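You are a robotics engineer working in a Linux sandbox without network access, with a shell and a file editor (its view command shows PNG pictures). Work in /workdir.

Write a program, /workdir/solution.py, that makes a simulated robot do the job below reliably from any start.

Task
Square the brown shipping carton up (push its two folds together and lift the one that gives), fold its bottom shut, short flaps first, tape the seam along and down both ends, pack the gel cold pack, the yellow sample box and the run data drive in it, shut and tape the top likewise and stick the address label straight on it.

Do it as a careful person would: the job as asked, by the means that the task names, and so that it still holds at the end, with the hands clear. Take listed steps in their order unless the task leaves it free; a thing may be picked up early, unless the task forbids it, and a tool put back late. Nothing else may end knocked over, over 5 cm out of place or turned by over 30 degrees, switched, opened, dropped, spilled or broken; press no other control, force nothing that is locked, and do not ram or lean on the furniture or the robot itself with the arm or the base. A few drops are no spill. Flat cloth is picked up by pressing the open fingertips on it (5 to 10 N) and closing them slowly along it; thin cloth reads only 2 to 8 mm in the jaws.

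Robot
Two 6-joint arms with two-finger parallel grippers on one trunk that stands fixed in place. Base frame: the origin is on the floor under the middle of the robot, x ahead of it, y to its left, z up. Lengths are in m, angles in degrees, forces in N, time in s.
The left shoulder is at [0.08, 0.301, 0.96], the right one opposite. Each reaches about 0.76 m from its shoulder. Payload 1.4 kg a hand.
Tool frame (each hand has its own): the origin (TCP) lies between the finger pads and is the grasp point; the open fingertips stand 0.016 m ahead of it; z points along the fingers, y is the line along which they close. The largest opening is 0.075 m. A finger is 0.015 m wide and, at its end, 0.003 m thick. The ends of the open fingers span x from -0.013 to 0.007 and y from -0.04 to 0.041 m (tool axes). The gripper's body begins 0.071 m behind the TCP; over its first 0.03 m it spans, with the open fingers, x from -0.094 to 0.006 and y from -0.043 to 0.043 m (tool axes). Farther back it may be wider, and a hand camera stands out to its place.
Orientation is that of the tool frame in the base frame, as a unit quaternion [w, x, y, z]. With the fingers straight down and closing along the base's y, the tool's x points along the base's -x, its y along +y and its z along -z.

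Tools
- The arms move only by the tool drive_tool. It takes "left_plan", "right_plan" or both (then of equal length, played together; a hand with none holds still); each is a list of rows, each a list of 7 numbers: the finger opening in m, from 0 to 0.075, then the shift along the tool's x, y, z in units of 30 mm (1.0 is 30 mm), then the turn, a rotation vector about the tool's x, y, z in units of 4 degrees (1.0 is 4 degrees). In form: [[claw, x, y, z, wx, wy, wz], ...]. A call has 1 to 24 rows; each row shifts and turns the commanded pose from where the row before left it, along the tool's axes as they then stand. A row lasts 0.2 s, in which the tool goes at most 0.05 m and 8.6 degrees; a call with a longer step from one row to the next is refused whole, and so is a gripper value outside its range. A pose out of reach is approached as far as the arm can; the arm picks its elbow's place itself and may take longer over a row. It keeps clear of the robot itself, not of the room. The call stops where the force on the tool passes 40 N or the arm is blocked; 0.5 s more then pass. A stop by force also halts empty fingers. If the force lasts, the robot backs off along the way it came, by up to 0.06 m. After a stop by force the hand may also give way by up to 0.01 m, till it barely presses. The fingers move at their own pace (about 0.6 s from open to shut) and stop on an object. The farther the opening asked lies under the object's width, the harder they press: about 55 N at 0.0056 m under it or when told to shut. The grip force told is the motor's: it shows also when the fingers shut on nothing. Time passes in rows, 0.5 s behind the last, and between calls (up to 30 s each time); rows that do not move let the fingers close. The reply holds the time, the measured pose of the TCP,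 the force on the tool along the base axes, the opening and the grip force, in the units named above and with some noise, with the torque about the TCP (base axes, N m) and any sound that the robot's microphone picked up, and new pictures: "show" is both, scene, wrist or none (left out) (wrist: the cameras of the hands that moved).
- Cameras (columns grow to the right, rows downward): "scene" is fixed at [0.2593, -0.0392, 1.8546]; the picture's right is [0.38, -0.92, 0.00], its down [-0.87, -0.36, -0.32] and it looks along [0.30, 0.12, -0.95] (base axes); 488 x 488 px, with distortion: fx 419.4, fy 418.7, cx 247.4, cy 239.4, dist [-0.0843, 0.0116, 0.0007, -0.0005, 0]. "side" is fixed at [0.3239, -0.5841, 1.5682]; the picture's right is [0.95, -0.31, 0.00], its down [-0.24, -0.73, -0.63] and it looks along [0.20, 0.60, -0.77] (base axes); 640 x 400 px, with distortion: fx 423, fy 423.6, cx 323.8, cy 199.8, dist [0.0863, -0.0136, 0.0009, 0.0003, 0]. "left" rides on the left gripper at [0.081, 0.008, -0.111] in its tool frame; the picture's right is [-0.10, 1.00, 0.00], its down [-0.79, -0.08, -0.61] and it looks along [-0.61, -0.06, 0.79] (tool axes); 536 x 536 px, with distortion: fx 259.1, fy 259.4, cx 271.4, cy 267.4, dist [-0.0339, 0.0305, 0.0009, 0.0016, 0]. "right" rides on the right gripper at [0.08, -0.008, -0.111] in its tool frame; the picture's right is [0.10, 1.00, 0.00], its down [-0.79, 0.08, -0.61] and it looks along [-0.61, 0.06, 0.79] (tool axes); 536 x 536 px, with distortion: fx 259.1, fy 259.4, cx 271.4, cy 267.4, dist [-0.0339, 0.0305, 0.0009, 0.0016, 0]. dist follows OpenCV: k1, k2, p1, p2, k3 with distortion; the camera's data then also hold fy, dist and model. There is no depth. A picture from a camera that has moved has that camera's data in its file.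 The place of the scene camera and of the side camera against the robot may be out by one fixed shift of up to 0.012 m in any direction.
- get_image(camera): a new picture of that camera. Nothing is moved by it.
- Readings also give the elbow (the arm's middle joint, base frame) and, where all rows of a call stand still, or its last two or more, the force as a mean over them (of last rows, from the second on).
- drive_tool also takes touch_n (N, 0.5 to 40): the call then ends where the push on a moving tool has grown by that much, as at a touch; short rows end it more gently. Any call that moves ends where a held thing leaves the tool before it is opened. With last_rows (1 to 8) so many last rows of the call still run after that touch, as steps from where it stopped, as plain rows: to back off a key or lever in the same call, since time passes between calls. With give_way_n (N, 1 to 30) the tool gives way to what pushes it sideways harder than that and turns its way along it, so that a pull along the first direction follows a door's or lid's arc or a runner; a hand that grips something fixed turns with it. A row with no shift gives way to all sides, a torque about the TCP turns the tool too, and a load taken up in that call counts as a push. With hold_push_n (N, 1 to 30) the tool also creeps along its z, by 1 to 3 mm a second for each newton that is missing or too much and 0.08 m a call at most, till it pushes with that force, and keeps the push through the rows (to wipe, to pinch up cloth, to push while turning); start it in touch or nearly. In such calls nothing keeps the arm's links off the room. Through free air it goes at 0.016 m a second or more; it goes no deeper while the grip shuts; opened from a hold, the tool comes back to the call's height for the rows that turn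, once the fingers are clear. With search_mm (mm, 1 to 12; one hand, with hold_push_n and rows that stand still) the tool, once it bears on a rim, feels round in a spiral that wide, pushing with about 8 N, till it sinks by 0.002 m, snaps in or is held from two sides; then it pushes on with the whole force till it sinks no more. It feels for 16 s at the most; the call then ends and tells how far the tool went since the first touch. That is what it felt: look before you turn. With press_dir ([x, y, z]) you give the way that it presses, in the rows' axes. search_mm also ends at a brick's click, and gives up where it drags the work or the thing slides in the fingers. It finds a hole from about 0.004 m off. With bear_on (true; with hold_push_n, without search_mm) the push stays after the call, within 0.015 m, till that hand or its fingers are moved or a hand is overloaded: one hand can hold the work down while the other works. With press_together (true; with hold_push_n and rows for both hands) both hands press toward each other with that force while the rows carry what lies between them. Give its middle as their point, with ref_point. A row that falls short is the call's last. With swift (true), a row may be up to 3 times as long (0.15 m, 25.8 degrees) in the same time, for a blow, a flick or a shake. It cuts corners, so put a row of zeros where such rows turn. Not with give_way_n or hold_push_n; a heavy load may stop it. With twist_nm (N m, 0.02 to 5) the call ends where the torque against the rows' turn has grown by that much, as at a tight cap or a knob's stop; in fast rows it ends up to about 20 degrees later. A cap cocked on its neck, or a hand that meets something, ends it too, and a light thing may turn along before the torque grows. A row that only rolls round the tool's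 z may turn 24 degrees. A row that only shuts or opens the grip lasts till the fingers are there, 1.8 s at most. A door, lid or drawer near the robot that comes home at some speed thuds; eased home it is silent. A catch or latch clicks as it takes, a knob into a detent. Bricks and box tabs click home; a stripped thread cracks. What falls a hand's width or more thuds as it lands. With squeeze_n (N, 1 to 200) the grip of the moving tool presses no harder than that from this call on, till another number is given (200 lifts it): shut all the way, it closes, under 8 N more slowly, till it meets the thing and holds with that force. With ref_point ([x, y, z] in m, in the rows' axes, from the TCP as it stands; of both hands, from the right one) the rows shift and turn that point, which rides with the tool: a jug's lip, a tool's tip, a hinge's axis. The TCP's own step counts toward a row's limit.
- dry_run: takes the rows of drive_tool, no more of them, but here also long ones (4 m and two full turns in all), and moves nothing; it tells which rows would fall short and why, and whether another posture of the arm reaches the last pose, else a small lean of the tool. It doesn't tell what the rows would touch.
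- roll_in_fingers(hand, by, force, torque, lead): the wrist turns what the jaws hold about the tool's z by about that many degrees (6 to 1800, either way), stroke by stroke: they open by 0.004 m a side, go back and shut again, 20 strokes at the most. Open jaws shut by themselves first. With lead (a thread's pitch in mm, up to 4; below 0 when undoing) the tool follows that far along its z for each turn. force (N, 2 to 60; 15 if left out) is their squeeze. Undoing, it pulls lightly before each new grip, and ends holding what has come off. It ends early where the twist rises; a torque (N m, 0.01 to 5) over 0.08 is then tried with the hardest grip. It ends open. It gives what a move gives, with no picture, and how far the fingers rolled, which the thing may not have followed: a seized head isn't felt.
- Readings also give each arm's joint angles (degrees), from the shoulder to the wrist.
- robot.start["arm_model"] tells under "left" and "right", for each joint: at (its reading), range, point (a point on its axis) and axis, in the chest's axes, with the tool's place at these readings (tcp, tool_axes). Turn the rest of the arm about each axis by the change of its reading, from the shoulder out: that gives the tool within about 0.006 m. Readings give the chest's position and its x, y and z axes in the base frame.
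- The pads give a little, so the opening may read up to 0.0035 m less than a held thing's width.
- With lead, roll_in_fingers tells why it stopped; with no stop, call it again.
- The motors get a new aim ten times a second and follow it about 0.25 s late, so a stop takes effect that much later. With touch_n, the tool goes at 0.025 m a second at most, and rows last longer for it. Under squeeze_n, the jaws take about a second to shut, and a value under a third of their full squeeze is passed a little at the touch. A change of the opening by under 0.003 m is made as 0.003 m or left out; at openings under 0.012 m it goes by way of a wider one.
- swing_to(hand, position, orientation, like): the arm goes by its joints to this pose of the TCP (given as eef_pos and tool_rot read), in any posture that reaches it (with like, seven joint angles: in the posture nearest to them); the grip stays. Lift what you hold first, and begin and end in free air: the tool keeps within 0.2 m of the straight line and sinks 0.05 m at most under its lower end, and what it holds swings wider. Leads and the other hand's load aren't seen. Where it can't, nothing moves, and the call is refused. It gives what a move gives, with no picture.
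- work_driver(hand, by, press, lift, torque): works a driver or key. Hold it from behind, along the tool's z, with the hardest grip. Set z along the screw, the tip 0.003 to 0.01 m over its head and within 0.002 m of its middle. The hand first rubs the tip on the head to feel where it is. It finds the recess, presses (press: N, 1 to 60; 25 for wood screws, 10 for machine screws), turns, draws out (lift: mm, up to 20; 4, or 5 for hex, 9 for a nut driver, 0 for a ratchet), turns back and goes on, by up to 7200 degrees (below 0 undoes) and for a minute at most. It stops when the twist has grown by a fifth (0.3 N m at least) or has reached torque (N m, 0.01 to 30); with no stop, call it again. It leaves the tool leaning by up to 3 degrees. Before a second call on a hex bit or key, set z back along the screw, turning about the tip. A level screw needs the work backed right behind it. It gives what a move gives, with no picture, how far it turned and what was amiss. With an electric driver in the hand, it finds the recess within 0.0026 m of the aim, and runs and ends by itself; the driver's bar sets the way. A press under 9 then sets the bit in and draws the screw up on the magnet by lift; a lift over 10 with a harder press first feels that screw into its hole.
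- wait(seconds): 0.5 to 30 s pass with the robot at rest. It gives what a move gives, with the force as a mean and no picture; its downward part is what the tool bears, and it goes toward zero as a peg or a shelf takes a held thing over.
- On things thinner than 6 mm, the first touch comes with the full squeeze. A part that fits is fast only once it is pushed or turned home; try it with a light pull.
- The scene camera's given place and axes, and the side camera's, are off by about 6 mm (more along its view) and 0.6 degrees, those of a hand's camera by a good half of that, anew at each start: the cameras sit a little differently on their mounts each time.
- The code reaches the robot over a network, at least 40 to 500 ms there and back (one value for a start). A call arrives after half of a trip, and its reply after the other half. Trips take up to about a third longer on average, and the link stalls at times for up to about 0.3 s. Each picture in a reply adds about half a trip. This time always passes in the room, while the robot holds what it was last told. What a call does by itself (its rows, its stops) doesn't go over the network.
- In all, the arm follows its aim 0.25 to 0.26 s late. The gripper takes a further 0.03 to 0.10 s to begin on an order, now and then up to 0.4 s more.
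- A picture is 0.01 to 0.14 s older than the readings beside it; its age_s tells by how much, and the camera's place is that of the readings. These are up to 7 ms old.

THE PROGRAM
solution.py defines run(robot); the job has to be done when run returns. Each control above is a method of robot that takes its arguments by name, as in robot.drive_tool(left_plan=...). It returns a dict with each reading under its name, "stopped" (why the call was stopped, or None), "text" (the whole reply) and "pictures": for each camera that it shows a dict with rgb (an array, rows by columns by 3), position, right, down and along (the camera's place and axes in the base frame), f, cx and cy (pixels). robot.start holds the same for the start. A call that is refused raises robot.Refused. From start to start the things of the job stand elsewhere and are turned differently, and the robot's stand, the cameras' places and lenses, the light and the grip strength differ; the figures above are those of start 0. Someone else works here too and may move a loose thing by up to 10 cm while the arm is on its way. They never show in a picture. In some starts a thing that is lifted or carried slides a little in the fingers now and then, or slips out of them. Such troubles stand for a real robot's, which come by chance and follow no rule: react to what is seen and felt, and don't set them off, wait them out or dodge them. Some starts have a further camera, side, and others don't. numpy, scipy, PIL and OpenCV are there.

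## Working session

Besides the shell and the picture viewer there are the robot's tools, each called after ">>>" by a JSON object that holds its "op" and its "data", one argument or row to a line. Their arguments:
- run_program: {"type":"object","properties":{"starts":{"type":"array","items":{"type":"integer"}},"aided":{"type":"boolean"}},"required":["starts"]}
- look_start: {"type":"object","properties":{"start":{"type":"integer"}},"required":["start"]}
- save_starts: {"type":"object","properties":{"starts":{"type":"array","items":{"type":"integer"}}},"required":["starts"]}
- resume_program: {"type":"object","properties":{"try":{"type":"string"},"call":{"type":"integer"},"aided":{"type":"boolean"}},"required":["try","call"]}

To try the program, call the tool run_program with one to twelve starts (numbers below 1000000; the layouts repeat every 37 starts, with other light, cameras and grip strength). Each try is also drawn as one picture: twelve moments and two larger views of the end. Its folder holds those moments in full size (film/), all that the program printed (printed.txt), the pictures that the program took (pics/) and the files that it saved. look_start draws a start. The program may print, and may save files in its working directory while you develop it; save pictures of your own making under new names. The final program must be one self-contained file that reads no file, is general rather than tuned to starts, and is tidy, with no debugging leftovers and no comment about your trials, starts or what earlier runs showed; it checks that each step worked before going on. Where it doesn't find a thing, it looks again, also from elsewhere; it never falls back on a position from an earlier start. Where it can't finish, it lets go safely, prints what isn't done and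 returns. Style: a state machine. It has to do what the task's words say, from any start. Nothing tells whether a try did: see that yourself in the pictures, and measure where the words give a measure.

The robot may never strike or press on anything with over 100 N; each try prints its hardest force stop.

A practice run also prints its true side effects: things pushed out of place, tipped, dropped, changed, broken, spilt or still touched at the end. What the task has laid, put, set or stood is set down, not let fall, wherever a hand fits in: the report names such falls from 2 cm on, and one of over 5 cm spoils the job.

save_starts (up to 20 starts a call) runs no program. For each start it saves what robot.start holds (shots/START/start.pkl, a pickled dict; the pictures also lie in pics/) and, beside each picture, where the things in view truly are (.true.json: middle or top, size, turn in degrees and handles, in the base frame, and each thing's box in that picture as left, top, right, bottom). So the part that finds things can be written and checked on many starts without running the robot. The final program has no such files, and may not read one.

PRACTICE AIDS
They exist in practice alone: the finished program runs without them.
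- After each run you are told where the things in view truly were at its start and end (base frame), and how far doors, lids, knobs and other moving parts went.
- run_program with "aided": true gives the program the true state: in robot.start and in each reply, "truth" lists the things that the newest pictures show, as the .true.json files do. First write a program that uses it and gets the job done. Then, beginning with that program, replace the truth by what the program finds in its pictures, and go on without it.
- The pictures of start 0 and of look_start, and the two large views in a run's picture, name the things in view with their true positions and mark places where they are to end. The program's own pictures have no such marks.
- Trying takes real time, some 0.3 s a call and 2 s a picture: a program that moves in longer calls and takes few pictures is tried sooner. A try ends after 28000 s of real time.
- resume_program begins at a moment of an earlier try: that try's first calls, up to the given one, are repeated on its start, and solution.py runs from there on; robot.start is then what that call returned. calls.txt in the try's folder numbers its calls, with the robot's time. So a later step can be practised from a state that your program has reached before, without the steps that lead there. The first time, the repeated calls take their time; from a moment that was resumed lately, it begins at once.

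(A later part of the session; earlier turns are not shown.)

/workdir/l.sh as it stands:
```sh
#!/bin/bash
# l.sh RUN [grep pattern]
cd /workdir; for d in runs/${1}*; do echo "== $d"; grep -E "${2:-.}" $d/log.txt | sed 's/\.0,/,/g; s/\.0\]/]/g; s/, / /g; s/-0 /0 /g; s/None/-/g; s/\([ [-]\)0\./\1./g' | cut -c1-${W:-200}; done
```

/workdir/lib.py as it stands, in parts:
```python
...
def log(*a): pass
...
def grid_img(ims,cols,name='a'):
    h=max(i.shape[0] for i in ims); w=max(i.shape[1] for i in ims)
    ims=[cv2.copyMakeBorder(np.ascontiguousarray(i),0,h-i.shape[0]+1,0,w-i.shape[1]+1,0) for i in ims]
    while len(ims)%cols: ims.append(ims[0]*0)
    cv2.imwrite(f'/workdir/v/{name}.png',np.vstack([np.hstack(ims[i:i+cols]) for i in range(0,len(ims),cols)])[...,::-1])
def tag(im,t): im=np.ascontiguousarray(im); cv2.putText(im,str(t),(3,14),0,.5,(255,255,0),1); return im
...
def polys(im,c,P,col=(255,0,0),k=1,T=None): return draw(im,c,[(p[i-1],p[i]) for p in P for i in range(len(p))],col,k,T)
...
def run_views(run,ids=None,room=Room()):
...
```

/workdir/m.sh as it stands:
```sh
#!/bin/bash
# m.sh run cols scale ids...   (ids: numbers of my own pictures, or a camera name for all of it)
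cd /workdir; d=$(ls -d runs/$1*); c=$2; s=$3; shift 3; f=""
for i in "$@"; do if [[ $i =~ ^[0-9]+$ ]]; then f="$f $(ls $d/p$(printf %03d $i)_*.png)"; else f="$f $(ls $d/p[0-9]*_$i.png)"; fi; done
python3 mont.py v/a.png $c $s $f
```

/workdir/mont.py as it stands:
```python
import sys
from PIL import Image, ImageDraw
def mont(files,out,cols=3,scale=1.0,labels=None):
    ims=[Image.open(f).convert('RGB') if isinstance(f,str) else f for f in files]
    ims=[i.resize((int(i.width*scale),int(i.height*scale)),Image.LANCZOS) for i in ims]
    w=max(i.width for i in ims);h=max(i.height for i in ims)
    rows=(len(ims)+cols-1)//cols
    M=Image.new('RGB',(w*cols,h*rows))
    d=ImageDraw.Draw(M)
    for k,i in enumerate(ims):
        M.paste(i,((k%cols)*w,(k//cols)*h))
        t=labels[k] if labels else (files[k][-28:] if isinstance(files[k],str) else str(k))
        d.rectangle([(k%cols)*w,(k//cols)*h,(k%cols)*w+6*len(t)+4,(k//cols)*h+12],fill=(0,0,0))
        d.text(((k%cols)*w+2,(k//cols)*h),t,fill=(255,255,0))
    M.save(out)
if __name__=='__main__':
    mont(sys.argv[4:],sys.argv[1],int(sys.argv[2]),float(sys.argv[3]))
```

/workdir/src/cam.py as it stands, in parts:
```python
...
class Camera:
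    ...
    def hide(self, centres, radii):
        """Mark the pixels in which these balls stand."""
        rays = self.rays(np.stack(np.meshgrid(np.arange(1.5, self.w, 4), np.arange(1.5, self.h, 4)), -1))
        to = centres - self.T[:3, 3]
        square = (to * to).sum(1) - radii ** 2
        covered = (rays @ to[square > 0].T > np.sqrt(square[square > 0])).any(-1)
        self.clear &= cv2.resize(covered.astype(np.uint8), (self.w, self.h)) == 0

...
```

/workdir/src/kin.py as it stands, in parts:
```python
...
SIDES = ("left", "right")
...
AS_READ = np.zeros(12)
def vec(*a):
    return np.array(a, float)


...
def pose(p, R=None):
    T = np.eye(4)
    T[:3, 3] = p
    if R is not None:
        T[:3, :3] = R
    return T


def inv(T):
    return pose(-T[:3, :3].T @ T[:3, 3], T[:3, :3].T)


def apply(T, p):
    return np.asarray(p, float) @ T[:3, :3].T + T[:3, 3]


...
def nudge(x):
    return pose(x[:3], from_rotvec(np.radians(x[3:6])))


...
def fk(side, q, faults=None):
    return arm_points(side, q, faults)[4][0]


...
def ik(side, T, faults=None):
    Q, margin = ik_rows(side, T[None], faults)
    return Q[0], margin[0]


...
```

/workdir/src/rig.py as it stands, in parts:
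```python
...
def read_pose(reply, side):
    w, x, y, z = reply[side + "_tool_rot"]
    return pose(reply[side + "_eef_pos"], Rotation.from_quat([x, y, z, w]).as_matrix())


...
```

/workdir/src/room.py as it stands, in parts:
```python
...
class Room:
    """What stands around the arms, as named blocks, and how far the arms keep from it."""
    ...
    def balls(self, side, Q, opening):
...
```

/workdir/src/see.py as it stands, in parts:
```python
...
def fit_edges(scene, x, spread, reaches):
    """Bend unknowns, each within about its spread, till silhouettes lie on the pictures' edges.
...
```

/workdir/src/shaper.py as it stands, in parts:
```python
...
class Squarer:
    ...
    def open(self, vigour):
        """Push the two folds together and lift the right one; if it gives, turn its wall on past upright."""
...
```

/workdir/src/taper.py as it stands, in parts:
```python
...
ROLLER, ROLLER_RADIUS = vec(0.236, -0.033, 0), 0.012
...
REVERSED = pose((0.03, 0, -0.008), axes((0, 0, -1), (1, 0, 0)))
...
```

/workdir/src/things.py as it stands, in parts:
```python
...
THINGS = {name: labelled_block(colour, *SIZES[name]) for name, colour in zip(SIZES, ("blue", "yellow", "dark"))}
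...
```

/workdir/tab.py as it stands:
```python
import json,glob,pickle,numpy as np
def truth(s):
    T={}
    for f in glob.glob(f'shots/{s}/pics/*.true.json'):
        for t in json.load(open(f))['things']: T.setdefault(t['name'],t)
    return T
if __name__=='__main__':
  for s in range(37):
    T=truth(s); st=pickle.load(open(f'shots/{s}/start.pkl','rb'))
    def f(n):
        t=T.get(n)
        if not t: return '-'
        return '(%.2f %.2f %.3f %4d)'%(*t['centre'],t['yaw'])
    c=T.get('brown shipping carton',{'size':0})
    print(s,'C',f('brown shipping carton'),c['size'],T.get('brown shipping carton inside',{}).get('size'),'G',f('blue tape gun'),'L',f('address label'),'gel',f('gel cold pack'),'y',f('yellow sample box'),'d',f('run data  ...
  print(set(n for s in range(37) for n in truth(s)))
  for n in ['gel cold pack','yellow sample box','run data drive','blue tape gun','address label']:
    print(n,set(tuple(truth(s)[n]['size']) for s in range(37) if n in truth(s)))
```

>>> {"op": "run_program", "data": {
  "starts": [38,39,40,43,46,49],
  "aided": true
}}

```text
start 38: the program ran to its end; ended at 512 s after 359 calls; force stops 0; side effects: parcel gun is still touched; picture: runs/077_start38/film.png
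truly, at the start (base frame, m): brown shipping carton middle [0.466, 0.14, 0.742], turned -84.0 degrees; gel cold pack middle [0.367, 0.525, 0.757], turned -145.0 degrees; brown shipping carton inside top [0.422, 0.135, 0.828], turned -84.0 degrees; yellow sample box middle [0.41, 0.444, 0.765], turned -149.0 degrees; run data drive middle [0.453, 0.363, 0.754], turned -153.0 degrees; address label middle [0.5, -0.4, 0.821], turned -84.0 degrees; brown shipping carton back bottom flap middle [0.391, -0.04, 0.752], turned to 0.0 degrees (shut 90.0, open 0.0); brown shipping carton right bottom flap middle [0.399, -0.074, 0.745], turned to -0.0 degrees (shut 90.0, open 0.0); brown shipping carton left bottom flap middle [0.373, 0.165, 0.749], turned to 0.0 degrees (shut 90.0, open 0.0); brown shipping carton front bottom flap middle [0.373, 0.129, 0.742], turned to 0.0 degrees (shut 90.0, open 0.0); brown shipping carton back wall middle [0.484, -0.029, 0.752], turned to 178.0 degrees (shut 90.0, open 0.0); brown shipping carton left wall middle [0.462, 0.174, 0.749], turned to 2.0 degrees (shut 90.0, open 0.0); outgoing goods board middle [0.41, 0.444, 0.742], turned -152.0 degrees; brown shipping carton left top flap middle [0.551, 0.184, 0.749], turned to 0.0 degrees (shut 90.0, open 0.0); brown shipping carton back top flap middle [0.578, -0.019, 0.752], turned to 0.0 degrees (shut 90.0, open 0.0); brown shipping carton front top flap middle [0.559, 0.15, 0.742], turned to 0.0 degrees (shut 90.0, open 0.0)
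truly, at the end (base frame, m): brown shipping carton middle [0.369, -0.099, 0.876], turned -31.0 degrees; gel cold pack middle [0.367, 0.525, 0.757], turned -145.0 degrees; brown shipping carton inside top [0.415, -0.025, 0.921], turned -31.0 degrees; yellow sample box middle [0.41, 0.444, 0.765], turned -149.0 degrees; run data drive middle [0.453, 0.363, 0.754], turned -153.0 degrees; address label middle [0.5, -0.4, 0.821], turned -84.0 degrees; blue tape gun middle [0.624, -0.16, 1.067], turned 153.0 degrees; brown shipping carton left bottom flap middle [0.35, 0.013, 0.923], turned to 90.0 degrees (shut 90.0, open 0.0); brown shipping carton front bottom flap middle [0.387, -0.07, 0.953], turned to 53.1 degrees (shut 90.0, open 0.0); brown shipping carton back bottom flap middle [0.448, 0.016, 0.953], turned to 53.4 degrees (shut 90.0, open 0.0); brown shipping carton left wall middle [0.314, 0.037, 0.876], turned to 87.7 degrees (shut 90.0, open 0.0); brown shipping carton right bottom flap middle [0.485, -0.067, 0.924], turned to 89.3 degrees (shut 90.0, open 0.0); brown shipping carton back wall middle [0.466, 0.046, 0.876], turned to 92.3 degrees (shut 90.0, open 0.0); brown shipping carton left top flap middle [0.314, 0.037, 0.787], turned to 0.0 degrees (shut 90.0, open 0.0); brown shipping carton right wall middle [0.522, -0.09, 0.876], turned to 87.7 degrees (shut 90.0, open 0.0); brown shipping carton front top flap middle [0.37, -0.099, 0.783], turned to 0.3 degrees (shut 90.0, open 0.0)
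truly, parts that move: brown shipping carton back bottom flap turns from 90 (shut) to 0 (open) degrees: 0 at the start, -8.1 to 90.3 on the way, 53.4 at the end; brown shipping carton right bottom flap turns from 90 (shut) to 0 (open) degrees: -0 at the start, -0 to 154.5 on the way, 89.3 at the end; brown shipping carton left bottom flap turns from 90 (shut) to 0 (open) degrees: 0 at the start, 0 to 157 on the way, 90 at the end; brown shipping carton front bottom flap turns from 90 (shut) to 0 (open) degrees: 0 at the start, 0 to 89.9 on the way, 53.1 at the end; brown shipping carton back wall turns from 90 (shut) to 0 (open) degrees: 178 at the start, 45 to 178 on the way, 92.3 at the end; brown shipping carton left wall turns from 90 (shut) to 0 (open) degrees: 2 at the start, 2 to 135 on the way, 87.7 at the end; brown shipping carton left top flap turns from 90 (shut) to 0 (open) degrees: 0 at the start, 0 to 0 on the way, 0 at the end; brown shipping carton back top flap turns from 90 (shut) to 0 (open) degrees: 0 at the start, 0 to 1.5 on the way, 1.2 at the end

start 39: the program ran to its end; ended at 481 s after 314 calls; force stops 0; side effects: parcel gun is still touched; picture: runs/077_start39/film.png
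truly, at the start (base frame, m): gel cold pack middle [0.546, 0.343, 0.757], turned 4.0 degrees; brown shipping carton inside top [0.452, 0.123, 0.828], turned -92.0 degrees; yellow sample box middle [0.55, 0.435, 0.765], turned 1.0 degrees; run data drive middle [0.554, 0.527, 0.754], turned -3.0 degrees; address label middle [0.442, -0.393, 0.821], turned -90.0 degrees; brown shipping carton back bottom flap middle [0.396, -0.045, 0.752], turned to 0.0 degrees (shut 90.0, open 0.0); brown shipping carton right bottom flap middle [0.399, -0.08, 0.745], turned to -0.0 degrees (shut 90.0, open 0.0); brown shipping carton front bottom flap middle [0.402, 0.125, 0.742], turned to 0.0 degrees (shut 90.0, open 0.0); brown shipping carton left bottom flap middle [0.407, 0.16, 0.749], turned to 0.0 degrees (shut 90.0, open 0.0); brown shipping carton back wall middle [0.49, -0.049, 0.752], turned to 178.0 degrees (shut 90.0, open 0.0); brown shipping carton right wall middle [0.489, -0.084, 0.745], turned to 2.0 degrees (shut 90.0, open 0.0); brown shipping carton left wall middle [0.497, 0.156, 0.749], turned to 2.0 degrees (shut 90.0, open 0.0); blue tape gun middle [0.486, -0.24, 0.774], turned 10.0 degrees; brown shipping carton back top flap middle [0.584, -0.052, 0.752], turned to 0.0 degrees (shut 90.0, open 0.0); brown shipping carton right top flap middle [0.579, -0.087, 0.745], turned to -0.0 degrees (shut 90.0, open 0.0); brown shipping carton front top flap middle [0.59, 0.118, 0.742], turned to 0.0 degrees (shut 90.0, open 0.0)
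truly, at the end (base frame, m): brown shipping carton middle [0.444, -0.087, 0.876], turned -32.0 degrees; gel cold pack middle [0.546, 0.343, 0.757], turned 4.0 degrees; brown shipping carton inside top [0.49, -0.013, 0.921], turned -32.0 degrees; yellow sample box middle [0.55, 0.435, 0.765], turned 1.0 degrees; run data drive middle [0.554, 0.527, 0.754], turned -3.0 degrees; address label middle [0.442, -0.393, 0.821], turned -90.0 degrees; blue tape gun middle [0.275, 0.117, 0.98], turned -31.0 degrees; brown shipping carton left bottom flap middle [0.425, 0.026, 0.923], turned to 90.0 degrees (shut 90.0, open 0.0); brown shipping carton front bottom flap middle [0.467, -0.05, 0.927], turned to 90.2 degrees (shut 90.0, open 0.0); brown shipping carton back bottom flap middle [0.518, 0.021, 0.927], turned to 90.3 degrees (shut 90.0, open 0.0); brown shipping carton left wall middle [0.389, 0.05, 0.876], turned to 87.8 degrees (shut 90.0, open 0.0); brown shipping carton right bottom flap middle [0.56, -0.054, 0.923], turned to 90.0 degrees (shut 90.0, open 0.0); brown shipping carton back wall middle [0.541, 0.058, 0.876], turned to 92.2 degrees (shut 90.0, open 0.0); brown shipping carton left top flap middle [0.389, 0.05, 0.787], turned to 0.0 degrees (shut 90.0, open 0.0); brown shipping carton right wall middle [0.597, -0.078, 0.876], turned to 87.8 degrees (shut 90.0, open 0.0); brown shipping carton front top flap middle [0.445, -0.086, 0.783], turned to 0.8 degrees (shut 90.0, open 0.0)
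truly, parts that move: brown shipping carton back bottom flap turns from 90 (shut) to 0 (open) degrees: 0 at the start, -8.7 to 90.3 on the way, 90.3 at the end; brown shipping carton right bottom flap turns from 90 (shut) to 0 (open) degrees: -0 at the start, -0 to 153.9 on the way, 90 at the end; brown shipping carton front bottom flap turns from 90 (shut) to 0 (open) degrees: 0 at the start, -2.1 to 90.3 on the way, 90.2 at the end; brown shipping carton left bottom flap turns from 90 (shut) to 0 (open) degrees: 0 at the start, 0 to 156.5 on the way, 90 at the end; brown shipping carton back wall turns from 90 (shut) to 0 (open) degrees: 178 at the start, 45 to 178 on the way, 92.2 at the end; brown shipping carton right wall turns from 90 (shut) to 0 (open) degrees: 2 at the start, 2 to 135 on the way, 87.8 at the end; brown shipping carton left wall turns from 90 (shut) to 0 (open) degrees: 2 at the start, 2 to 125.8 on the way, 87.8 at the end; brown shipping carton back top flap turns from 90 (shut) to 0 (open) degrees: 0 at the start, -0.2 to 2 on the way, 1.5 at the end

start 40: the program ran to its end; ended at 637 s after 379 calls; force stops 0; side effects: parcel gun is still touched; picture: runs/077_start40/film.png
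truly, at the start (base frame, m): brown shipping carton middle [0.489, 0.168, 0.742], turned -91.0 degrees; gel cold pack middle [0.426, 0.609, 0.757], turned -134.0 degrees; brown shipping carton inside top [0.444, 0.168, 0.828], turned -91.0 degrees; yellow sample box middle [0.485, 0.538, 0.765], turned -137.0 degrees; run data drive middle [0.544, 0.467, 0.754], turned -141.0 degrees; address label middle [0.391, -0.358, 0.821], turned -88.0 degrees; brown shipping carton back bottom flap middle [0.392, -0.001, 0.752], turned to 0.0 degrees (shut 90.0, open 0.0); brown shipping carton right bottom flap middle [0.396, -0.036, 0.745], turned to -0.0 degrees (shut 90.0, open 0.0); brown shipping carton left bottom flap middle [0.399, 0.204, 0.749], turned to 0.0 degrees (shut 90.0, open 0.0); brown shipping carton front bottom flap middle [0.395, 0.169, 0.742], turned to 0.0 degrees (shut 90.0, open 0.0); brown shipping carton back wall middle [0.486, -0.002, 0.752], turned to 178.0 degrees (shut 90.0, open 0.0); brown shipping carton left wall middle [0.489, 0.203, 0.749], turned to 2.0 degrees (shut 90.0, open 0.0); blue tape gun middle [0.43, -0.203, 0.774], turned 12.0 degrees; brown shipping carton back top flap middle [0.58, -0.004, 0.752], turned to 0.0 degrees (shut 90.0, open 0.0); brown shipping carton right top flap middle [0.576, -0.039, 0.745], turned to -0.0 degrees (shut 90.0, open 0.0); brown shipping carton left top flap middle [0.579, 0.201, 0.749], turned to 0.0 degrees (shut 90.0, open 0.0)
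truly, at the end (base frame, m): brown shipping carton middle [0.39, -0.06, 0.876], turned -30.0 degrees; gel cold pack middle [0.426, 0.609, 0.757], turned -134.0 degrees; brown shipping carton inside top [0.433, 0.015, 0.921], turned -30.0 degrees; yellow sample box middle [0.485, 0.538, 0.765], turned -137.0 degrees; run data drive middle [0.544, 0.467, 0.754], turned -141.0 degrees; address label middle [0.391, -0.358, 0.821], turned -88.0 degrees; blue tape gun middle [0.215, 0.149, 0.979], turned -23.0 degrees; brown shipping carton left bottom flap middle [0.364, 0.056, 0.922], turned to 91.3 degrees (shut 90.0, open 0.0); brown shipping carton back bottom flap middle [0.456, 0.062, 0.953], turned to 53.4 degrees (shut 90.0, open 0.0); brown shipping carton front bottom flap middle [0.406, -0.031, 0.954], turned to 51.2 degrees (shut 90.0, open 0.0); brown shipping carton left wall middle [0.326, 0.077, 0.876], turned to 91.2 degrees (shut 90.0, open 0.0); brown shipping carton back wall middle [0.474, 0.092, 0.876], turned to 88.8 degrees (shut 90.0, open 0.0); brown shipping carton right bottom flap middle [0.499, -0.024, 0.924], turned to 88.6 degrees (shut 90.0, open 0.0); brown shipping carton left top flap middle [0.326, 0.077, 0.787], turned to 0.0 degrees (shut 90.0, open 0.0); brown shipping carton right wall middle [0.537, -0.045, 0.876], turned to 91.2 degrees (shut 90.0, open 0.0); brown shipping carton back top flap middle [0.474, 0.092, 0.783], turned to -0.5 degrees (shut 90.0, open 0.0)
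truly, parts that move: brown shipping carton back bottom flap turns from 90 (shut) to 0 (open) degrees: 0 at the start, -7.9 to 90.3 on the way, 53.4 at the end; brown shipping carton right bottom flap turns from 90 (shut) to 0 (open) degrees: -0 at the start, -0 to 153.8 on the way, 88.6 at the end; brown shipping carton left bottom flap turns from 90 (shut) to 0 (open) degrees: 0 at the start, 0 to 160.5 on the way, 91.3 at the end; brown shipping carton front bottom flap turns from 90 (shut) to 0 (open) degrees: 0 at the start, 0 to 90.3 on the way, 51.2 at the end; brown shipping carton back wall turns from 90 (shut) to 0 (open) degrees: 178 at the start, 45 to 178 on the way, 88.8 at the end; brown shipping carton left wall turns from 90 (shut) to 0 (open) degrees: 2 at the start, 2 to 135 on the way, 91.2 at the end; brown shipping carton back top flap turns from 90 (shut) to 0 (open) degrees: 0 at the start, -0.5 to 1.8 on the way, -0.5 at the end; brown shipping carton right top flap turns from 90 (shut) to 0 (open) degrees: -0 at the start, -0 to -0 on the way, -0 at the end

start 43: the program ran to its end; ended at 1328 s after 792 calls; force stops 0; side effects: parcel gun is still touched; picture: runs/077_start43/film.png
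truly, at the start (base frame, m): brown shipping carton middle [0.485, 0.058, 0.742], turned -80.0 degrees; gel cold pack middle [0.526, 0.336, 0.757], turned 9.0 degrees; brown shipping carton inside top [0.441, 0.05, 0.828], turned -80.0 degrees; yellow sample box middle [0.523, 0.427, 0.765], turned 5.0 degrees; run data drive middle [0.519, 0.519, 0.754], turned 2.0 degrees; address label middle [0.533, -0.461, 0.821], turned -80.0 degrees; brown shipping carton back bottom flap middle [0.422, -0.126, 0.752], turned to 0.0 degrees (shut 90.0, open 0.0); brown shipping carton right bottom flap middle [0.432, -0.16, 0.745], turned to -0.0 degrees (shut 90.0, open 0.0); brown shipping carton front bottom flap middle [0.392, 0.041, 0.742], turned to 0.0 degrees (shut 90.0, open 0.0); brown shipping carton left bottom flap middle [0.39, 0.076, 0.749], turned to 0.0 degrees (shut 90.0, open 0.0); brown shipping carton back wall middle [0.515, -0.11, 0.752], turned to 178.0 degrees (shut 90.0, open 0.0); brown shipping carton right wall middle [0.521, -0.144, 0.745], turned to 2.0 degrees (shut 90.0, open 0.0); brown shipping carton left wall middle [0.478, 0.092, 0.749], turned to 2.0 degrees (shut 90.0, open 0.0); brown shipping carton back top flap middle [0.607, -0.093, 0.752], turned to 0.0 degrees (shut 90.0, open 0.0); brown shipping carton front top flap middle [0.577, 0.074, 0.742], turned to 0.0 degrees (shut 90.0, open 0.0); brown shipping carton left top flap middle [0.567, 0.108, 0.749], turned to 0.0 degrees (shut 90.0, open 0.0)
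truly, at the end (base frame, m): brown shipping carton middle [0.47, 0.124, 0.792], turned -23.0 degrees; yellow sample box middle [0.422, 0.01, 0.767], turned -24.0 degrees; run data drive middle [0.469, 0.07, 0.78], turned -24.0 degrees; address label middle [0.533, -0.461, 0.821], turned -80.0 degrees; blue tape gun middle [0.222, 0.137, 0.905], turned -33.0 degrees; brown shipping carton left top flap middle [0.367, 0.076, 0.839], turned to 90.3 degrees (shut 90.0, open 0.0); brown shipping carton front top flap middle [0.456, 0.093, 0.869], turned to 53.4 degrees (shut 90.0, open 0.0); brown shipping carton back top flap middle [0.421, -0.006, 0.869], turned to 53.4 degrees (shut 90.0, open 0.0); brown shipping carton left wall middle [0.327, 0.092, 0.792], turned to 87.7 degrees (shut 90.0, open 0.0); brown shipping carton right top flap middle [0.51, 0.011, 0.838], turned to 91.7 degrees (shut 90.0, open 0.0); brown shipping carton back wall middle [0.407, -0.037, 0.792], turned to 92.3 degrees (shut 90.0, open 0.0); brown shipping carton right wall middle [0.55, -0.005, 0.792], turned to 87.7 degrees (shut 90.0, open 0.0); brown shipping carton right bottom flap middle [0.51, 0.011, 0.745], turned to 89.7 degrees (shut 90.0, open 0.0); outgoing goods board middle [0.525, 0.418, 0.742], turned 2.0 degrees
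truly, parts that move: brown shipping carton back bottom flap turns from 90 (shut) to 0 (open) degrees: 0 at the start, -8.6 to 90.3 on the way, 90 at the end; brown shipping carton right bottom flap turns from 90 (shut) to 0 (open) degrees: -0 at the start, -0 to 158.8 on the way, 89.7 at the end; brown shipping carton front bottom flap turns from 90 (shut) to 0 (open) degrees: 0 at the start, 0 to 90.3 on the way, 90 at the end; brown shipping carton left bottom flap turns from 90 (shut) to 0 (open) degrees: 0 at the start, 0 to 156 on the way, 89.7 at the end; brown shipping carton back wall turns from 90 (shut) to 0 (open) degrees: 178 at the start, 45 to 178 on the way, 92.3 at the end; brown shipping carton right wall turns from 90 (shut) to 0 (open) degrees: 2 at the start, 2 to 135 on the way, 87.7 at the end; brown shipping carton left wall turns from 90 (shut) to 0 (open) degrees: 2 at the start, 2 to 135 on the way, 87.7 at the end; brown shipping carton back top flap turns from 90 (shut) to 0 (open) degrees: 0 at the start, -0.1 to 90.3 on the way, 53.4 at the end

start 46: the program ran to its end; ended at 288 s after 161 calls; force stops 0; side effects: none; picture: runs/077_start46/film.png
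truly, at the start (base frame, m): brown shipping carton middle [0.45, -0.016, 0.742], turned -91.0 degrees; gel cold pack middle [0.51, 0.203, 0.757], turned 25.0 degrees; brown shipping carton inside top [0.406, -0.015, 0.828], turned -91.0 degrees; yellow sample box middle [0.481, 0.29, 0.765], turned 21.0 degrees; run data drive middle [0.453, 0.378, 0.754], turned 17.0 degrees; address label middle [0.33, -0.529, 0.821], turned -94.0 degrees; brown shipping carton back bottom flap middle [0.353, -0.184, 0.752], turned to 0.0 degrees (shut 90.0, open 0.0); brown shipping carton right bottom flap middle [0.356, -0.219, 0.745], turned to -0.0 degrees (shut 90.0, open 0.0); brown shipping carton front bottom flap middle [0.356, -0.014, 0.742], turned to 0.0 degrees (shut 90.0, open 0.0); brown shipping carton back wall middle [0.447, -0.185, 0.752], turned to 178.0 degrees (shut 90.0, open 0.0); brown shipping carton left bottom flap middle [0.361, 0.021, 0.749], turned to 0.0 degrees (shut 90.0, open 0.0); brown shipping carton left wall middle [0.451, 0.019, 0.749], turned to 2.0 degrees (shut 90.0, open 0.0); blue tape gun middle [0.384, -0.378, 0.774], turned 6.0 degrees; brown shipping carton back top flap middle [0.54, -0.187, 0.752], turned to 0.0 degrees (shut 90.0, open 0.0); brown shipping carton front top flap middle [0.544, -0.018, 0.742], turned to 0.0 degrees (shut 90.0, open 0.0); brown shipping carton left top flap middle [0.541, 0.018, 0.749], turned to 0.0 degrees (shut 90.0, open 0.0)
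truly, at the end (base frame, m): brown shipping carton middle [0.307, -0.054, 0.876], turned -11.0 degrees; gel cold pack middle [0.51, 0.203, 0.757], turned 25.0 degrees; brown shipping carton inside top [0.323, 0.031, 0.921], turned -11.0 degrees; yellow sample box middle [0.481, 0.291, 0.765], turned 21.0 degrees; run data drive middle [0.453, 0.378, 0.754], turned 17.0 degrees; address label middle [0.33, -0.529, 0.821], turned -94.0 degrees; brown shipping carton left bottom flap middle [0.263, 0.012, 0.966], turned to -0.3 degrees (shut 90.0, open 0.0); brown shipping carton front bottom flap middle [0.307, -0.054, 0.97], turned to 1.0 degrees (shut 90.0, open 0.0); brown shipping carton back bottom flap middle [0.457, 0.029, 0.97], turned to 1.4 degrees (shut 90.0, open 0.0); brown shipping carton left wall middle [0.263, 0.012, 0.876], turned to 39.2 degrees (shut 90.0, open 0.0); brown shipping carton back wall middle [0.457, 0.03, 0.876], turned to 140.8 degrees (shut 90.0, open 0.0); brown shipping carton right bottom flap middle [0.501, -0.037, 0.966], turned to -0.7 degrees (shut 90.0, open 0.0); brown shipping carton front top flap middle [0.307, -0.054, 0.783], turned to -0.1 degrees (shut 90.0, open 0.0); blue tape gun middle [0.384, -0.378, 0.774], turned 6.0 degrees; brown shipping carton left top flap middle [0.263, 0.012, 0.787], turned to 0.0 degrees (shut 90.0, open 0.0); brown shipping carton right wall middle [0.501, -0.037, 0.876], turned to 39.2 degrees (shut 90.0, open 0.0)
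truly, parts that move: brown shipping carton back bottom flap turns from 90 (shut) to 0 (open) degrees: 0 at the start, -8 to 12.1 on the way, 1.4 at the end; brown shipping carton right bottom flap turns from 90 (shut) to 0 (open) degrees: -0 at the start, -0.7 to 7.1 on the way, -0.7 at the end; brown shipping carton front bottom flap turns from 90 (shut) to 0 (open) degrees: 0 at the start, -1.4 to 1 on the way, 1 at the end; brown shipping carton back wall turns from 90 (shut) to 0 (open) degrees: 178 at the start, 45 to 178 on the way, 140.8 at the end; brown shipping carton left bottom flap turns from 90 (shut) to 0 (open) degrees: 0 at the start, -0.3 to 8.7 on the way, -0.3 at the end; brown shipping carton left wall turns from 90 (shut) to 0 (open) degrees: 2 at the start, 2 to 125.7 on the way, 39.2 at the end; brown shipping carton back top flap turns from 90 (shut) to 0 (open) degrees: 0 at the start, -0.5 to 0.3 on the way, -0 at the end; brown shipping carton front top flap turns from 90 (shut) to 0 (open) degrees: 0 at the start, -1.6 to 1.4 on the way, -0.1 at the end

start 49: the program ran to its end; ended at 1058 s after 730 calls; force stops 0; side effects: none; picture: runs/077_start49/film.png
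truly, at the start (base frame, m): brown shipping carton middle [0.446, 0.044, 0.742], turned -96.0 degrees; gel cold pack middle [0.386, 0.306, 0.757], turned -87.0 degrees; brown shipping carton inside top [0.401, 0.048, 0.828], turned -96.0 degrees; yellow sample box middle [0.478, 0.301, 0.765], turned -90.0 degrees; run data drive middle [0.57, 0.296, 0.754], turned -94.0 degrees; address label middle [0.345, -0.465, 0.821], turned -99.0 degrees; brown shipping carton back bottom flap middle [0.336, -0.116, 0.752], turned to 0.0 degrees (shut 90.0, open 0.0); brown shipping carton back wall middle [0.429, -0.125, 0.752], turned to 178.0 degrees (shut 90.0, open 0.0); brown shipping carton front bottom flap middle [0.352, 0.053, 0.742], turned to 0.0 degrees (shut 90.0, open 0.0); brown shipping carton left bottom flap middle [0.359, 0.088, 0.749], turned to 0.0 degrees (shut 90.0, open 0.0); brown shipping carton left wall middle [0.449, 0.079, 0.749], turned to 2.0 degrees (shut 90.0, open 0.0); brown shipping carton back top flap middle [0.522, -0.134, 0.752], turned to 0.0 degrees (shut 90.0, open 0.0); outgoing goods board middle [0.478, 0.301, 0.742], turned -93.0 degrees; brown shipping carton right top flap middle [0.515, -0.169, 0.745], turned to -0.0 degrees (shut 90.0, open 0.0); blue tape gun middle [0.412, -0.32, 0.774], turned 1.0 degrees; brown shipping carton front top flap middle [0.539, 0.035, 0.742], turned to 0.0 degrees (shut 90.0, open 0.0)
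truly, at the end (base frame, m): brown shipping carton middle [0.505, 0.089, 0.792], turned -45.0 degrees; address label middle [0.407, 0.003, 0.845], turned 47.0 degrees; label feeder middle [0.371, -0.472, 0.782], turned -99.0 degrees; packing tool board middle [0.411, -0.401, 0.742], turned -99.0 degrees; blue tape gun middle [0.415, -0.32, 0.774], turned 2.0 degrees
truly, parts that move: brown shipping carton back bottom flap turns from 90 (shut) to 0 (open) degrees: 0 at the start, -9.2 to 90.3 on the way, 90 at the end; brown shipping carton back wall turns from 90 (shut) to 0 (open) degrees: 178 at the start, 45 to 178 on the way, 91.5 at the end; brown shipping carton front bottom flap turns from 90 (shut) to 0 (open) degrees: 0 at the start, -2.4 to 90.3 on the way, 90 at the end; brown shipping carton left bottom flap turns from 90 (shut) to 0 (open) degrees: 0 at the start, 0 to 150.6 on the way, 89.7 at the end; brown shipping carton left wall turns from 90 (shut) to 0 (open) degrees: 2 at the start, 2 to 126.8 on the way, 88.5 at the end; brown shipping carton back top flap turns from 90 (shut) to 0 (open) degrees: 0 at the start, 0 to 90.3 on the way, 90.2 at the end; brown shipping carton right top flap turns from 90 (shut) to 0 (open) degrees: -0 at the start, -0 to 160.4 on the way, 92.9 at the end; brown shipping carton front top flap turns from 90 (shut) to 0 (open) degrees: 0 at the start, -2.4 to 90.3 on the way, 90.2 at the end
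```

```bash
cd /workdir; W=170 ./l.sh 077 '!!|END|Error|GiveUp|Again|rips|label'; for s in 38; do W=150 ./l.sh 077_start$s | tail -40; done
```

```text
== runs/077_start38
find address label p22 [.499 -.4 6.504] err [-1 0 1] .71 1.0 True
!! again the tape gun has been moved
!! find tape gun p96 [.606 -.208 -72.145] err [-2 -3 0] .42 .54 False
!! again the tape gun missed the carton
!! again the tape gun missed the carton
!! again the tape gun missed the carton
!! again the tape gun missed the carton
!! END ~~~~~~~~~~~~~~~^^
    raise Again("the tape gun missed the carton")
<run_path>.Again: the tape gun missed the carton
END tape #359 real 1207
== runs/077_start39
find address label p22 [.445 -.394 .203] err [3 -1 0] .76 1.0 True
rips {(0.085 'right end'): 1 (0.085 'seam'): 8 (0.085 'left end'): 3}
!! END roach({"left": moved(clamp .09 * UP) "right": self.gun_at(B -self.WALL - .025 self.DOWN *first)})
    raise GiveUp("there is no free way for the %s arm" % " or ".join(targets))
<run_path>.GiveUp: there is no free way for the right arm
END tape #314 real 1132
== runs/077_start40
find address label p40 [.392 -.359 1.636] err [1 -1 -0] .74 .8 True
rips {(0.085 'right end'): 0 (0.085 'seam'): 0 (0.085 'left end'): 1}
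rips {(0.085 'right end'): 0 (0.085 'seam'): 0 (0.085 'left end'): 4}
!! END roach({"left": moved(clamp .09 * UP) "right": self.gun_at(B -self.WALL - .025 self.DOWN *first)})
    raise GiveUp("there is no free way for the %s arm" % " or ".join(targets))
<run_path>.GiveUp: there is no free way for the right arm
END tape #379 real 1351
== runs/077_start43
find address label p22 [.534 -.46 9.615] err [1 1 -0] .69 .99 True
!! again the carton has been moved
!! again the tape gun missed the carton
rips {(0.085 'right end'): 4 (0.085 'seam'): 9 (0.085 'left end'): 2}
!! find yellow sample box p155 [.525 .431 4.695] err [2 4 -0] .5 .51 False
!! find run data drive p166 [.523 .524 1.499] err [4 5 -1] .53 .3 False
!! again the run data drive wasn't gripped
!! find run data drive p176 [.516 .468 .405] err [3 3 0] .46 .37 False
rips {(0.085 'right end'): 4 (0.085 'seam'): 9 (0.085 'left end'): 2 (0 'right end'): 0 (0 'seam'): 0 (0 'left end'): 0}
!! END roach({"left": moved(clamp .09 * UP) "right": self.gun_at(B -self.WALL - .025 self.DOWN *first)})
    raise GiveUp("there is no free way for the %s arm" % " or ".join(targets))
<run_path>.GiveUp: there is no free way for the right arm
END tape #792 real 2500
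== runs/077_start46
find address label p22 [.331 -.527 -4.226] err [1 2 -0] .63 .9 True
!! END Traceback (most recent call last):
    raise GiveUp("the carton wasn't recognised")
<run_path>.GiveUp: the carton wasn't recognised
END short_flaps #161 real 579
== runs/077_start49
find address label p22 [.348 -.468 -8.929] err [3 -3 0] .6 .97 True
!! find tape gun p80 [.32 -.341 .425] err [1 -2 -1] .36 .34 False
rips {(0.085 'right end'): 2 (0.085 'seam'): 8 (0.085 'left end'): 3}
rips {(0.085 'right end'): 2 (0.085 'seam'): 8 (0.085 'left end'): 3 (0 'right end'): 3 (0 'seam'): 9 (0 'left end'): 2}
STATE take_label #638 sim 920 real 1858 cpu 37
find address label p217 [.344 -.468 -9.329] err [-1 -3 -0] .63 .96 True
rating take the label .623
glance address label p220 .43 .473
label pinched p221 [-1 1 83] yaw 1 tilt 5 tcp [-54 28 80] .01 [1 -2 -0] 0
label out p222 [-5 10 151] yaw 4 tilt 52 tcp [-55 25 181] .0 [-2 5 2] 0
STATE lay_label #675 sim 969 real 1949 cpu 39
rating stick the label on 1.0
label seen [.011 -.001 1.705] .716 .867
label true p228 [-44 13 52] yaw 2 tilt 0 tcp [-69 -45 62] .0 [-1 -2 1] 0
STATE stick_label #686 sim 982 real 1986 cpu 39
label seen [.011 0 1.463] .707 .854
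label true p231 [-44 13 52] yaw 2 tilt 0 tcp [-120 -54 68] .015 [-2 -1 1] 0
END done #730 real 2110
gun width .022
STATE take_gun #236 sim 362 real 780 cpu 15
!! find tape gun p96 [.606 -.208 -72.145] err [-2 -3 0] .42 .54 False
find tape gun p96 [.605 -.209 -71.867] err [-3 -4 0] .69 .92 True
rating take the tape gun .767
glance tape gun p99 .354 .388
gun width .022
STATE tape #249 sim 384 real 832 cpu 16
rating tape the carton 1.0
glance carton p103 .85 .874
!! again the tape gun missed the carton
STATE recover #273 sim 416 real 951 cpu 16
SEE p106 Inverted [.427 -.037 58.111] [52 90 90 90] .74 | in [.424 -.032 .921 58] tilt 90 wall 88 b [90 89 53 53]
STATE tape #278 sim 419 real 967 cpu 16
rating tape the carton 1.0
glance carton p110 .865 .882
!! again the tape gun missed the carton
STATE recover #302 sim 448 real 1056 cpu 17
SEE p113 Inverted [.424 -.034 58.229] [52 90 91 90] .76 | in [.42 -.028 .921 58] tilt 90 wall 88 b [90 89 53 53] t [0 0 0 1]
STATE tape #307 sim 452 real 1068 cpu 17
rating tape the carton 1.0
glance carton p117 .867 .881
!! again the tape gun missed the carton
STATE recover #331 sim 480 real 1142 cpu 18
SEE p120 Inverted [.421 -.032 58.5] [52 90 93 90] .73 | in [.417 -.026 .921 58] tilt 90 wall 88 b [90 89 53 53] t [0 0 0 1]
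STATE tape #336 sim 484 real 1152 cpu 18
rating tape the carton 1.0
glance carton p124 .864 .883
!! again the tape gun missed the carton
!! END ~~~~~~~~~~~~~~~^^
  File "solution.py" line 2149 in tape
    return "park_gun" if self.taper.tape() else "tape"
                         ~~~~~~~~~~~~~~~^^
  File "solution.py" line 1791 in tape
    self.roll("seam" [(y .012 *first) for y in (-.118 -.09 -.06)] -UP)
    ~~~~~~~~~^^^^^^^^^^^^^^^^^^^^^^^^^^^^^^^^^^^^^^^^^^^^^^^^^^^^^^^^^^^^^^^^^^^
  File "solution.py" line 1824 in roll
    raise Again("the tape gun missed the carton")
<run_path>.Again: the tape gun missed the carton
END tape #359 real 1207
```

```bash
cd /workdir && for s in 39 40 43; do W=150 ./l.sh 077_start$s | grep -A4 -E "STATE tape|^==" | grep -E "==|STATE tape|glance|>>"; done; ./m.sh 077_start38 4 0.6 100 101 102 103 107 108 109 110
```

```text
== runs/077_start39
  >>#29 ["right hand out of reach approached as far as the arm can: row 6 (row 6: the arm would meet the robot's body; short by .003 m and .0 degrees)
STATE tape #259 sim 401 real 898 cpu 17
glance carton p101 .91 .915
STATE tape #313 sim 477 real 1124 cpu 17
== runs/077_start40
STATE tape #272 sim 464 real 968 cpu 18
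glance carton p111 .861 .883
STATE tape #324 sim 544 real 1172 cpu 19
  >>#326 ['heard: snap']
glance carton p115 .888 .896
STATE tape #378 sim 633 real 1344 cpu 20
== runs/077_start43
STATE tape #229 sim 404 real 865 cpu 16
glance carton p93 .765 .886
STATE tape #240 sim 420 real 922 cpu 17
glance carton p100 .838 .862
STATE tape #281 sim 502 real 1105 cpu 19
glance carton p114 .874 .898
  >>#306 ['heard: snap']
STATE tape #311 sim 548 real 1204 cpu 20
glance carton p121 .93 .933
  >>#351 ['heard: rip rip']
STATE tape #736 sim 1232 real 2266 cpu 42
glance carton p264 .907 .912
STATE tape #791 sim 1324 real 2492 cpu 43
```

View /workdir/v/a.png

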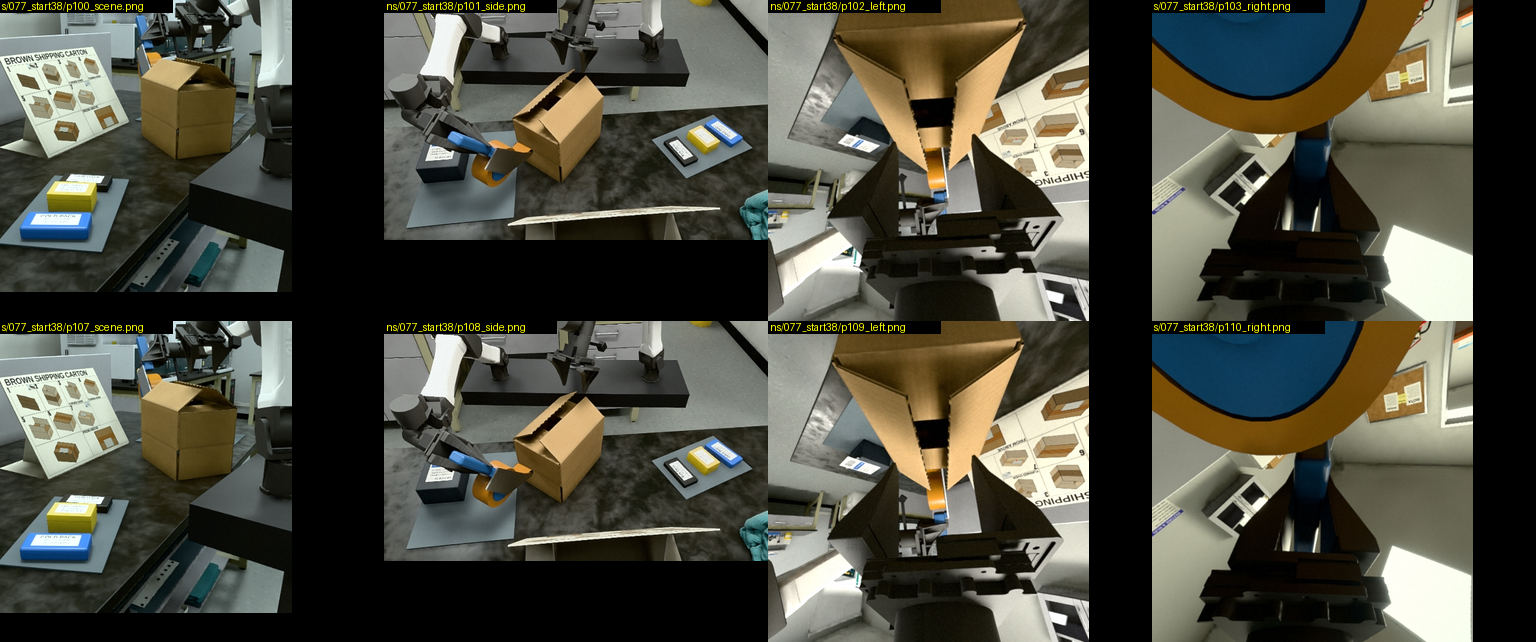

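```bash
cd /workdir && W=150 ./l.sh 077_start49 | grep -A2 -E "STATE tape" | grep glance; cat > /tmp/t.py <<'E'
from lib import *
import re
ims=[]
for run in sorted(glob.glob('runs/077*'))+['runs/076_start4']:
    L=open(run+'/log.txt').read()
    for m in re.finditer(r'rating tape the carton.*\n(?:  >>.*\n)*glance carton p(\d+)',L):
        v=run_views(run[5:],[int(m[1])])[0]; d=v.d; t=d['T']['blue tape gun']
        T=fk('right',v.joints); G=T@inv(REVERSED)
        print(run[5:],m[1],d['n']-d['fresh']['blue tape gun'],'centre',(apply(inv(G),t['centre'])*1000).round(),'handle',(apply(inv(G),t['handles'][0])*1000).round(),d['r']['right_grip_width'],d['r']['right_finger_force'])
        ims.append(tag(cv2.resize(v.rgb,None,fx=.4,fy=.4),run[-2:]+' '+m[1]))
grid_img(ims,7)
E
./p /tmp/t.py
```

```text
glance carton p93 .889 .902
glance carton p202 .866 .887
077_start38 103 0 centre [91. 18.  1.] handle [-3.  2. -4.] 0.0217 51.8
077_start38 110 0 centre [90. 17.  1.] handle [-3.  1. -3.] 0.0217 52.5
077_start38 117 0 centre [90. 17.  1.] handle [-3.  1. -3.] 0.0217 52.0
077_start38 124 0 centre [90. 17.  2.] handle [-3.  1. -3.] 0.0217 51.5
077_start39 101 0 centre [97. 13.  1.] handle [ 4. -3.  4.] 0.0219 50.3
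077_start40 111 0 centre [98. 18. -4.] handle [6. 2. 5.] 0.0219 51.0
077_start40 115 0 centre [100.  17.  -3.] handle [7. 2. 5.] 0.0219 51.4
077_start43 93 0 centre [101.  17.  -4.] handle [8. 0. 6.] 0.0218 51.1
077_start43 114 0 centre [99. 17.  3.] handle [5. 0. 8.] 0.0218 50.2
077_start43 121 0 centre [103.  16.   5.] handle [10. -0.  9.] 0.0218 51.2
077_start43 264 0 centre [105.  17.  14.] handle [11.  1.  6.] 0.0218 50.8
077_start49 93 0 centre [97. 13.  5.] handle [ 3. -3.  5.] 0.0219 59.2
077_start49 202 0 centre [98. 13.  8.] handle [ 4. -3.  7.] 0.0219 59.2
076_start4 259 0 centre [103.  17.  -4.] handle [ 9. -0.  2.] 0.0218 52.1
```

View /workdir/v/a.png

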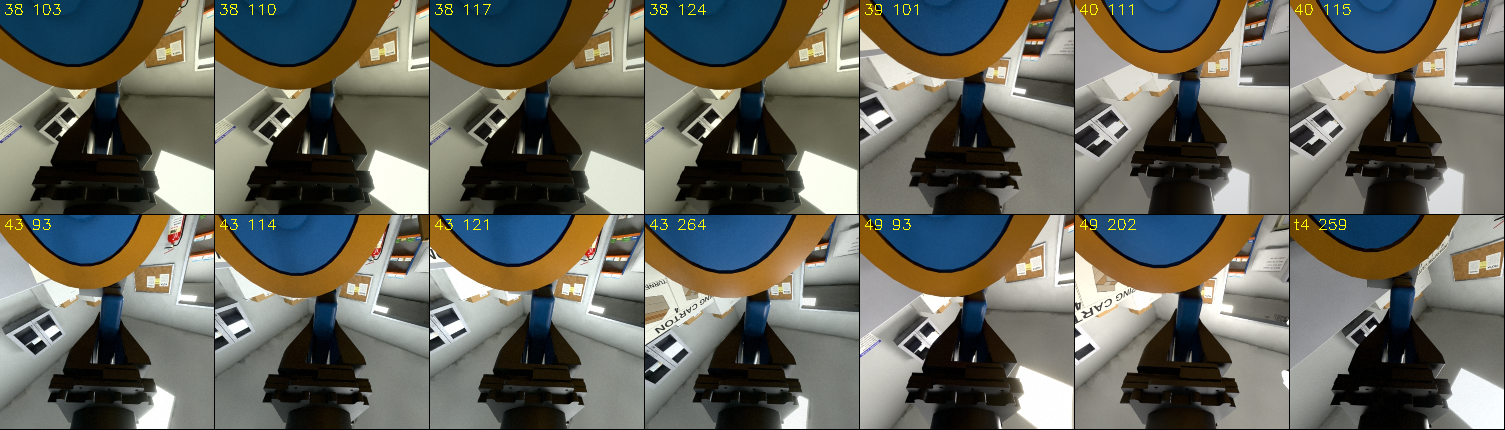

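```bash
cd /workdir && cat >> lib.py <<'E'
def bare_views(run,ids,room=Room()):
    V=run_views(run,ids)
    for v in V:
        v.clear[:]=True; r=v.d['r']
        for k in SIDES: b=room.balls(k,ik(k,read_pose(r,k),AS_READ)[0],r[k+'_grip_width']); v.hide(b[0][0],b[1]+(.001 if k==v.name else .006))
    return V
E
cat > /tmp/g.py <<'E'
from lib import *
import re
cases=[]
for run in sorted(glob.glob('runs/077*'))+['runs/076_start4']:
    L=open(run+'/log.txt').read()
    for m in re.finditer(r'rating tape the carton.*\n(?:  >>.*\n)*glance carton p(\d+)',L):
        if m[1] in('110','117','124','115'): continue
        i=int(m[1]); V=bare_views(run[5:],range(i-3,i+1)); V=[v for v in V if v.d['n']>V[-1].d['n']-4]; v=V[-1]; t=v.d['T']['blue tape gun']
        G=fk('right',v.joints)@inv(REVERSED); c,h=apply(inv(G),t['centre']),apply(inv(G),t['handles'][0])
        cases.append((run[-2:]+' '+m[1],V,G,h,c))
E
cat > /tmp/t.py <<'E'
exec(open('/tmp/g.py').read())
ims=[]
parts=[(c,p-vec(0,0,.034)) for c,p in THINGS['tape gun'].parts]
grip=pose(REVERSED[:3,3])
for name,V,G,h,c in cases:
    held=lambda x: grip@nudge(x)@inv(grip)
    v=V[-1]
    x,d,share=fit_edges(lambda x:[(v,v.T,col,apply(G@held(x),p)) for col,p in parts[:1]],np.zeros(6),(.008,.002,.003,1,6,1),(40,25,12,6,4,3))
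    true=h+(c-h-vec(.094,.017,0))*2.5*vec(0,1,1)
    print(name,(x[:3]*1000).round(),x[3:].round(1),(d*[1e3,1e3,1e3,1,1,1]).round(1),round(share,2),'roller',((apply(held(x),ROLLER)-ROLLER)*1000).round(),'true',(true*1000).round(), 'centre',((apply(held(x),(.094,.017,0))-c)*1000).round())
    ims.append(tag(cv2.resize(polys(v.rgb.copy(),v,apply(G@held(x),parts[0][1]),(255,255,0))[:300],None,fx=.55,fy=.55),name))
grid_img(ims,5)
E
./p /tmp/t.py
```

```text
38 103 [-5.  1.  0.] [-0.1 -1.3  0.3] [1.5 1.4 2.8 1.  2.2 0.8] 1.0 roller [-5.  2.  5.] true [-3. -1.  8.] centre [-2.  0.  0.]
39 101 [ 1.  0. -0.] [-0.1  1.9  0. ] [1.1 1.4 2.8 1.  2.  0.8] 1.0 roller [ 1.  0. -7.] true [ 4. -5. -3.] centre [-2.  4. -3.]
40 111 [ 1.  1. -1.] [-0.2  6.9  0.2] [1.1 1.4 2.8 1.  2.1 0.8] 1.0 roller [  1.   1. -26.] true [  6.  -0. -18.] centre [-3. -0. -5.]
43 93 [ 5.  1. -1.] [-0.2  7.1  0.2] [1.  1.4 2.8 1.  2.1 0.8] 1.0 roller [  5.   1. -26.] true [  8.  -1. -21.] centre [-1.  1. -4.]
43 114 [ 3.  1. -0.] [-0.2  2.6  0.4] [1.1 1.3 2.8 1.  1.9 0.8] 1.0 roller [ 4.  2. -9.] true [ 5. -1. -5.] centre [-2.  2. -6.]
43 121 [9. 0. 0.] [-0.   0.8  0.1] [1.5 1.4 2.8 1.  2.3 0.8] 1.0 roller [ 9.  1. -2.] true [10. -1. -1.] centre [-0.  1. -5.]
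43 264 [11.  1.  2.] [ 0.1 -5.3  0.2] [1.6 1.3 2.8 1.  2.2 0.8] 1.0 roller [ 9.  1. 21.] true [11. -2. 25.] centre [-1.  1. -6.]
49 93 [1. 0. 0.] [-0.  -1.3  0. ] [1.5 1.3 2.8 1.  2.2 0.8] 1.0 roller [1. 0. 5.] true [ 3. -6.  4.] centre [-2.  4. -3.]
49 202 [4. 0. 1.] [-0.  -1.7  0.2] [1.5 1.3 2.8 1.  2.2 0.8] 1.0 roller [4. 1. 7.] true [ 4. -5. 10.] centre [-0.  4. -6.]
t4 259 [ 7.  1. -0.] [-0.1  3.3  0.3] [2.  1.4 2.8 1.  3.4 0.8] 1.0 roller [  8.   2. -12.] true [  9.  -1. -13.] centre [-1.  2.  0.]
```

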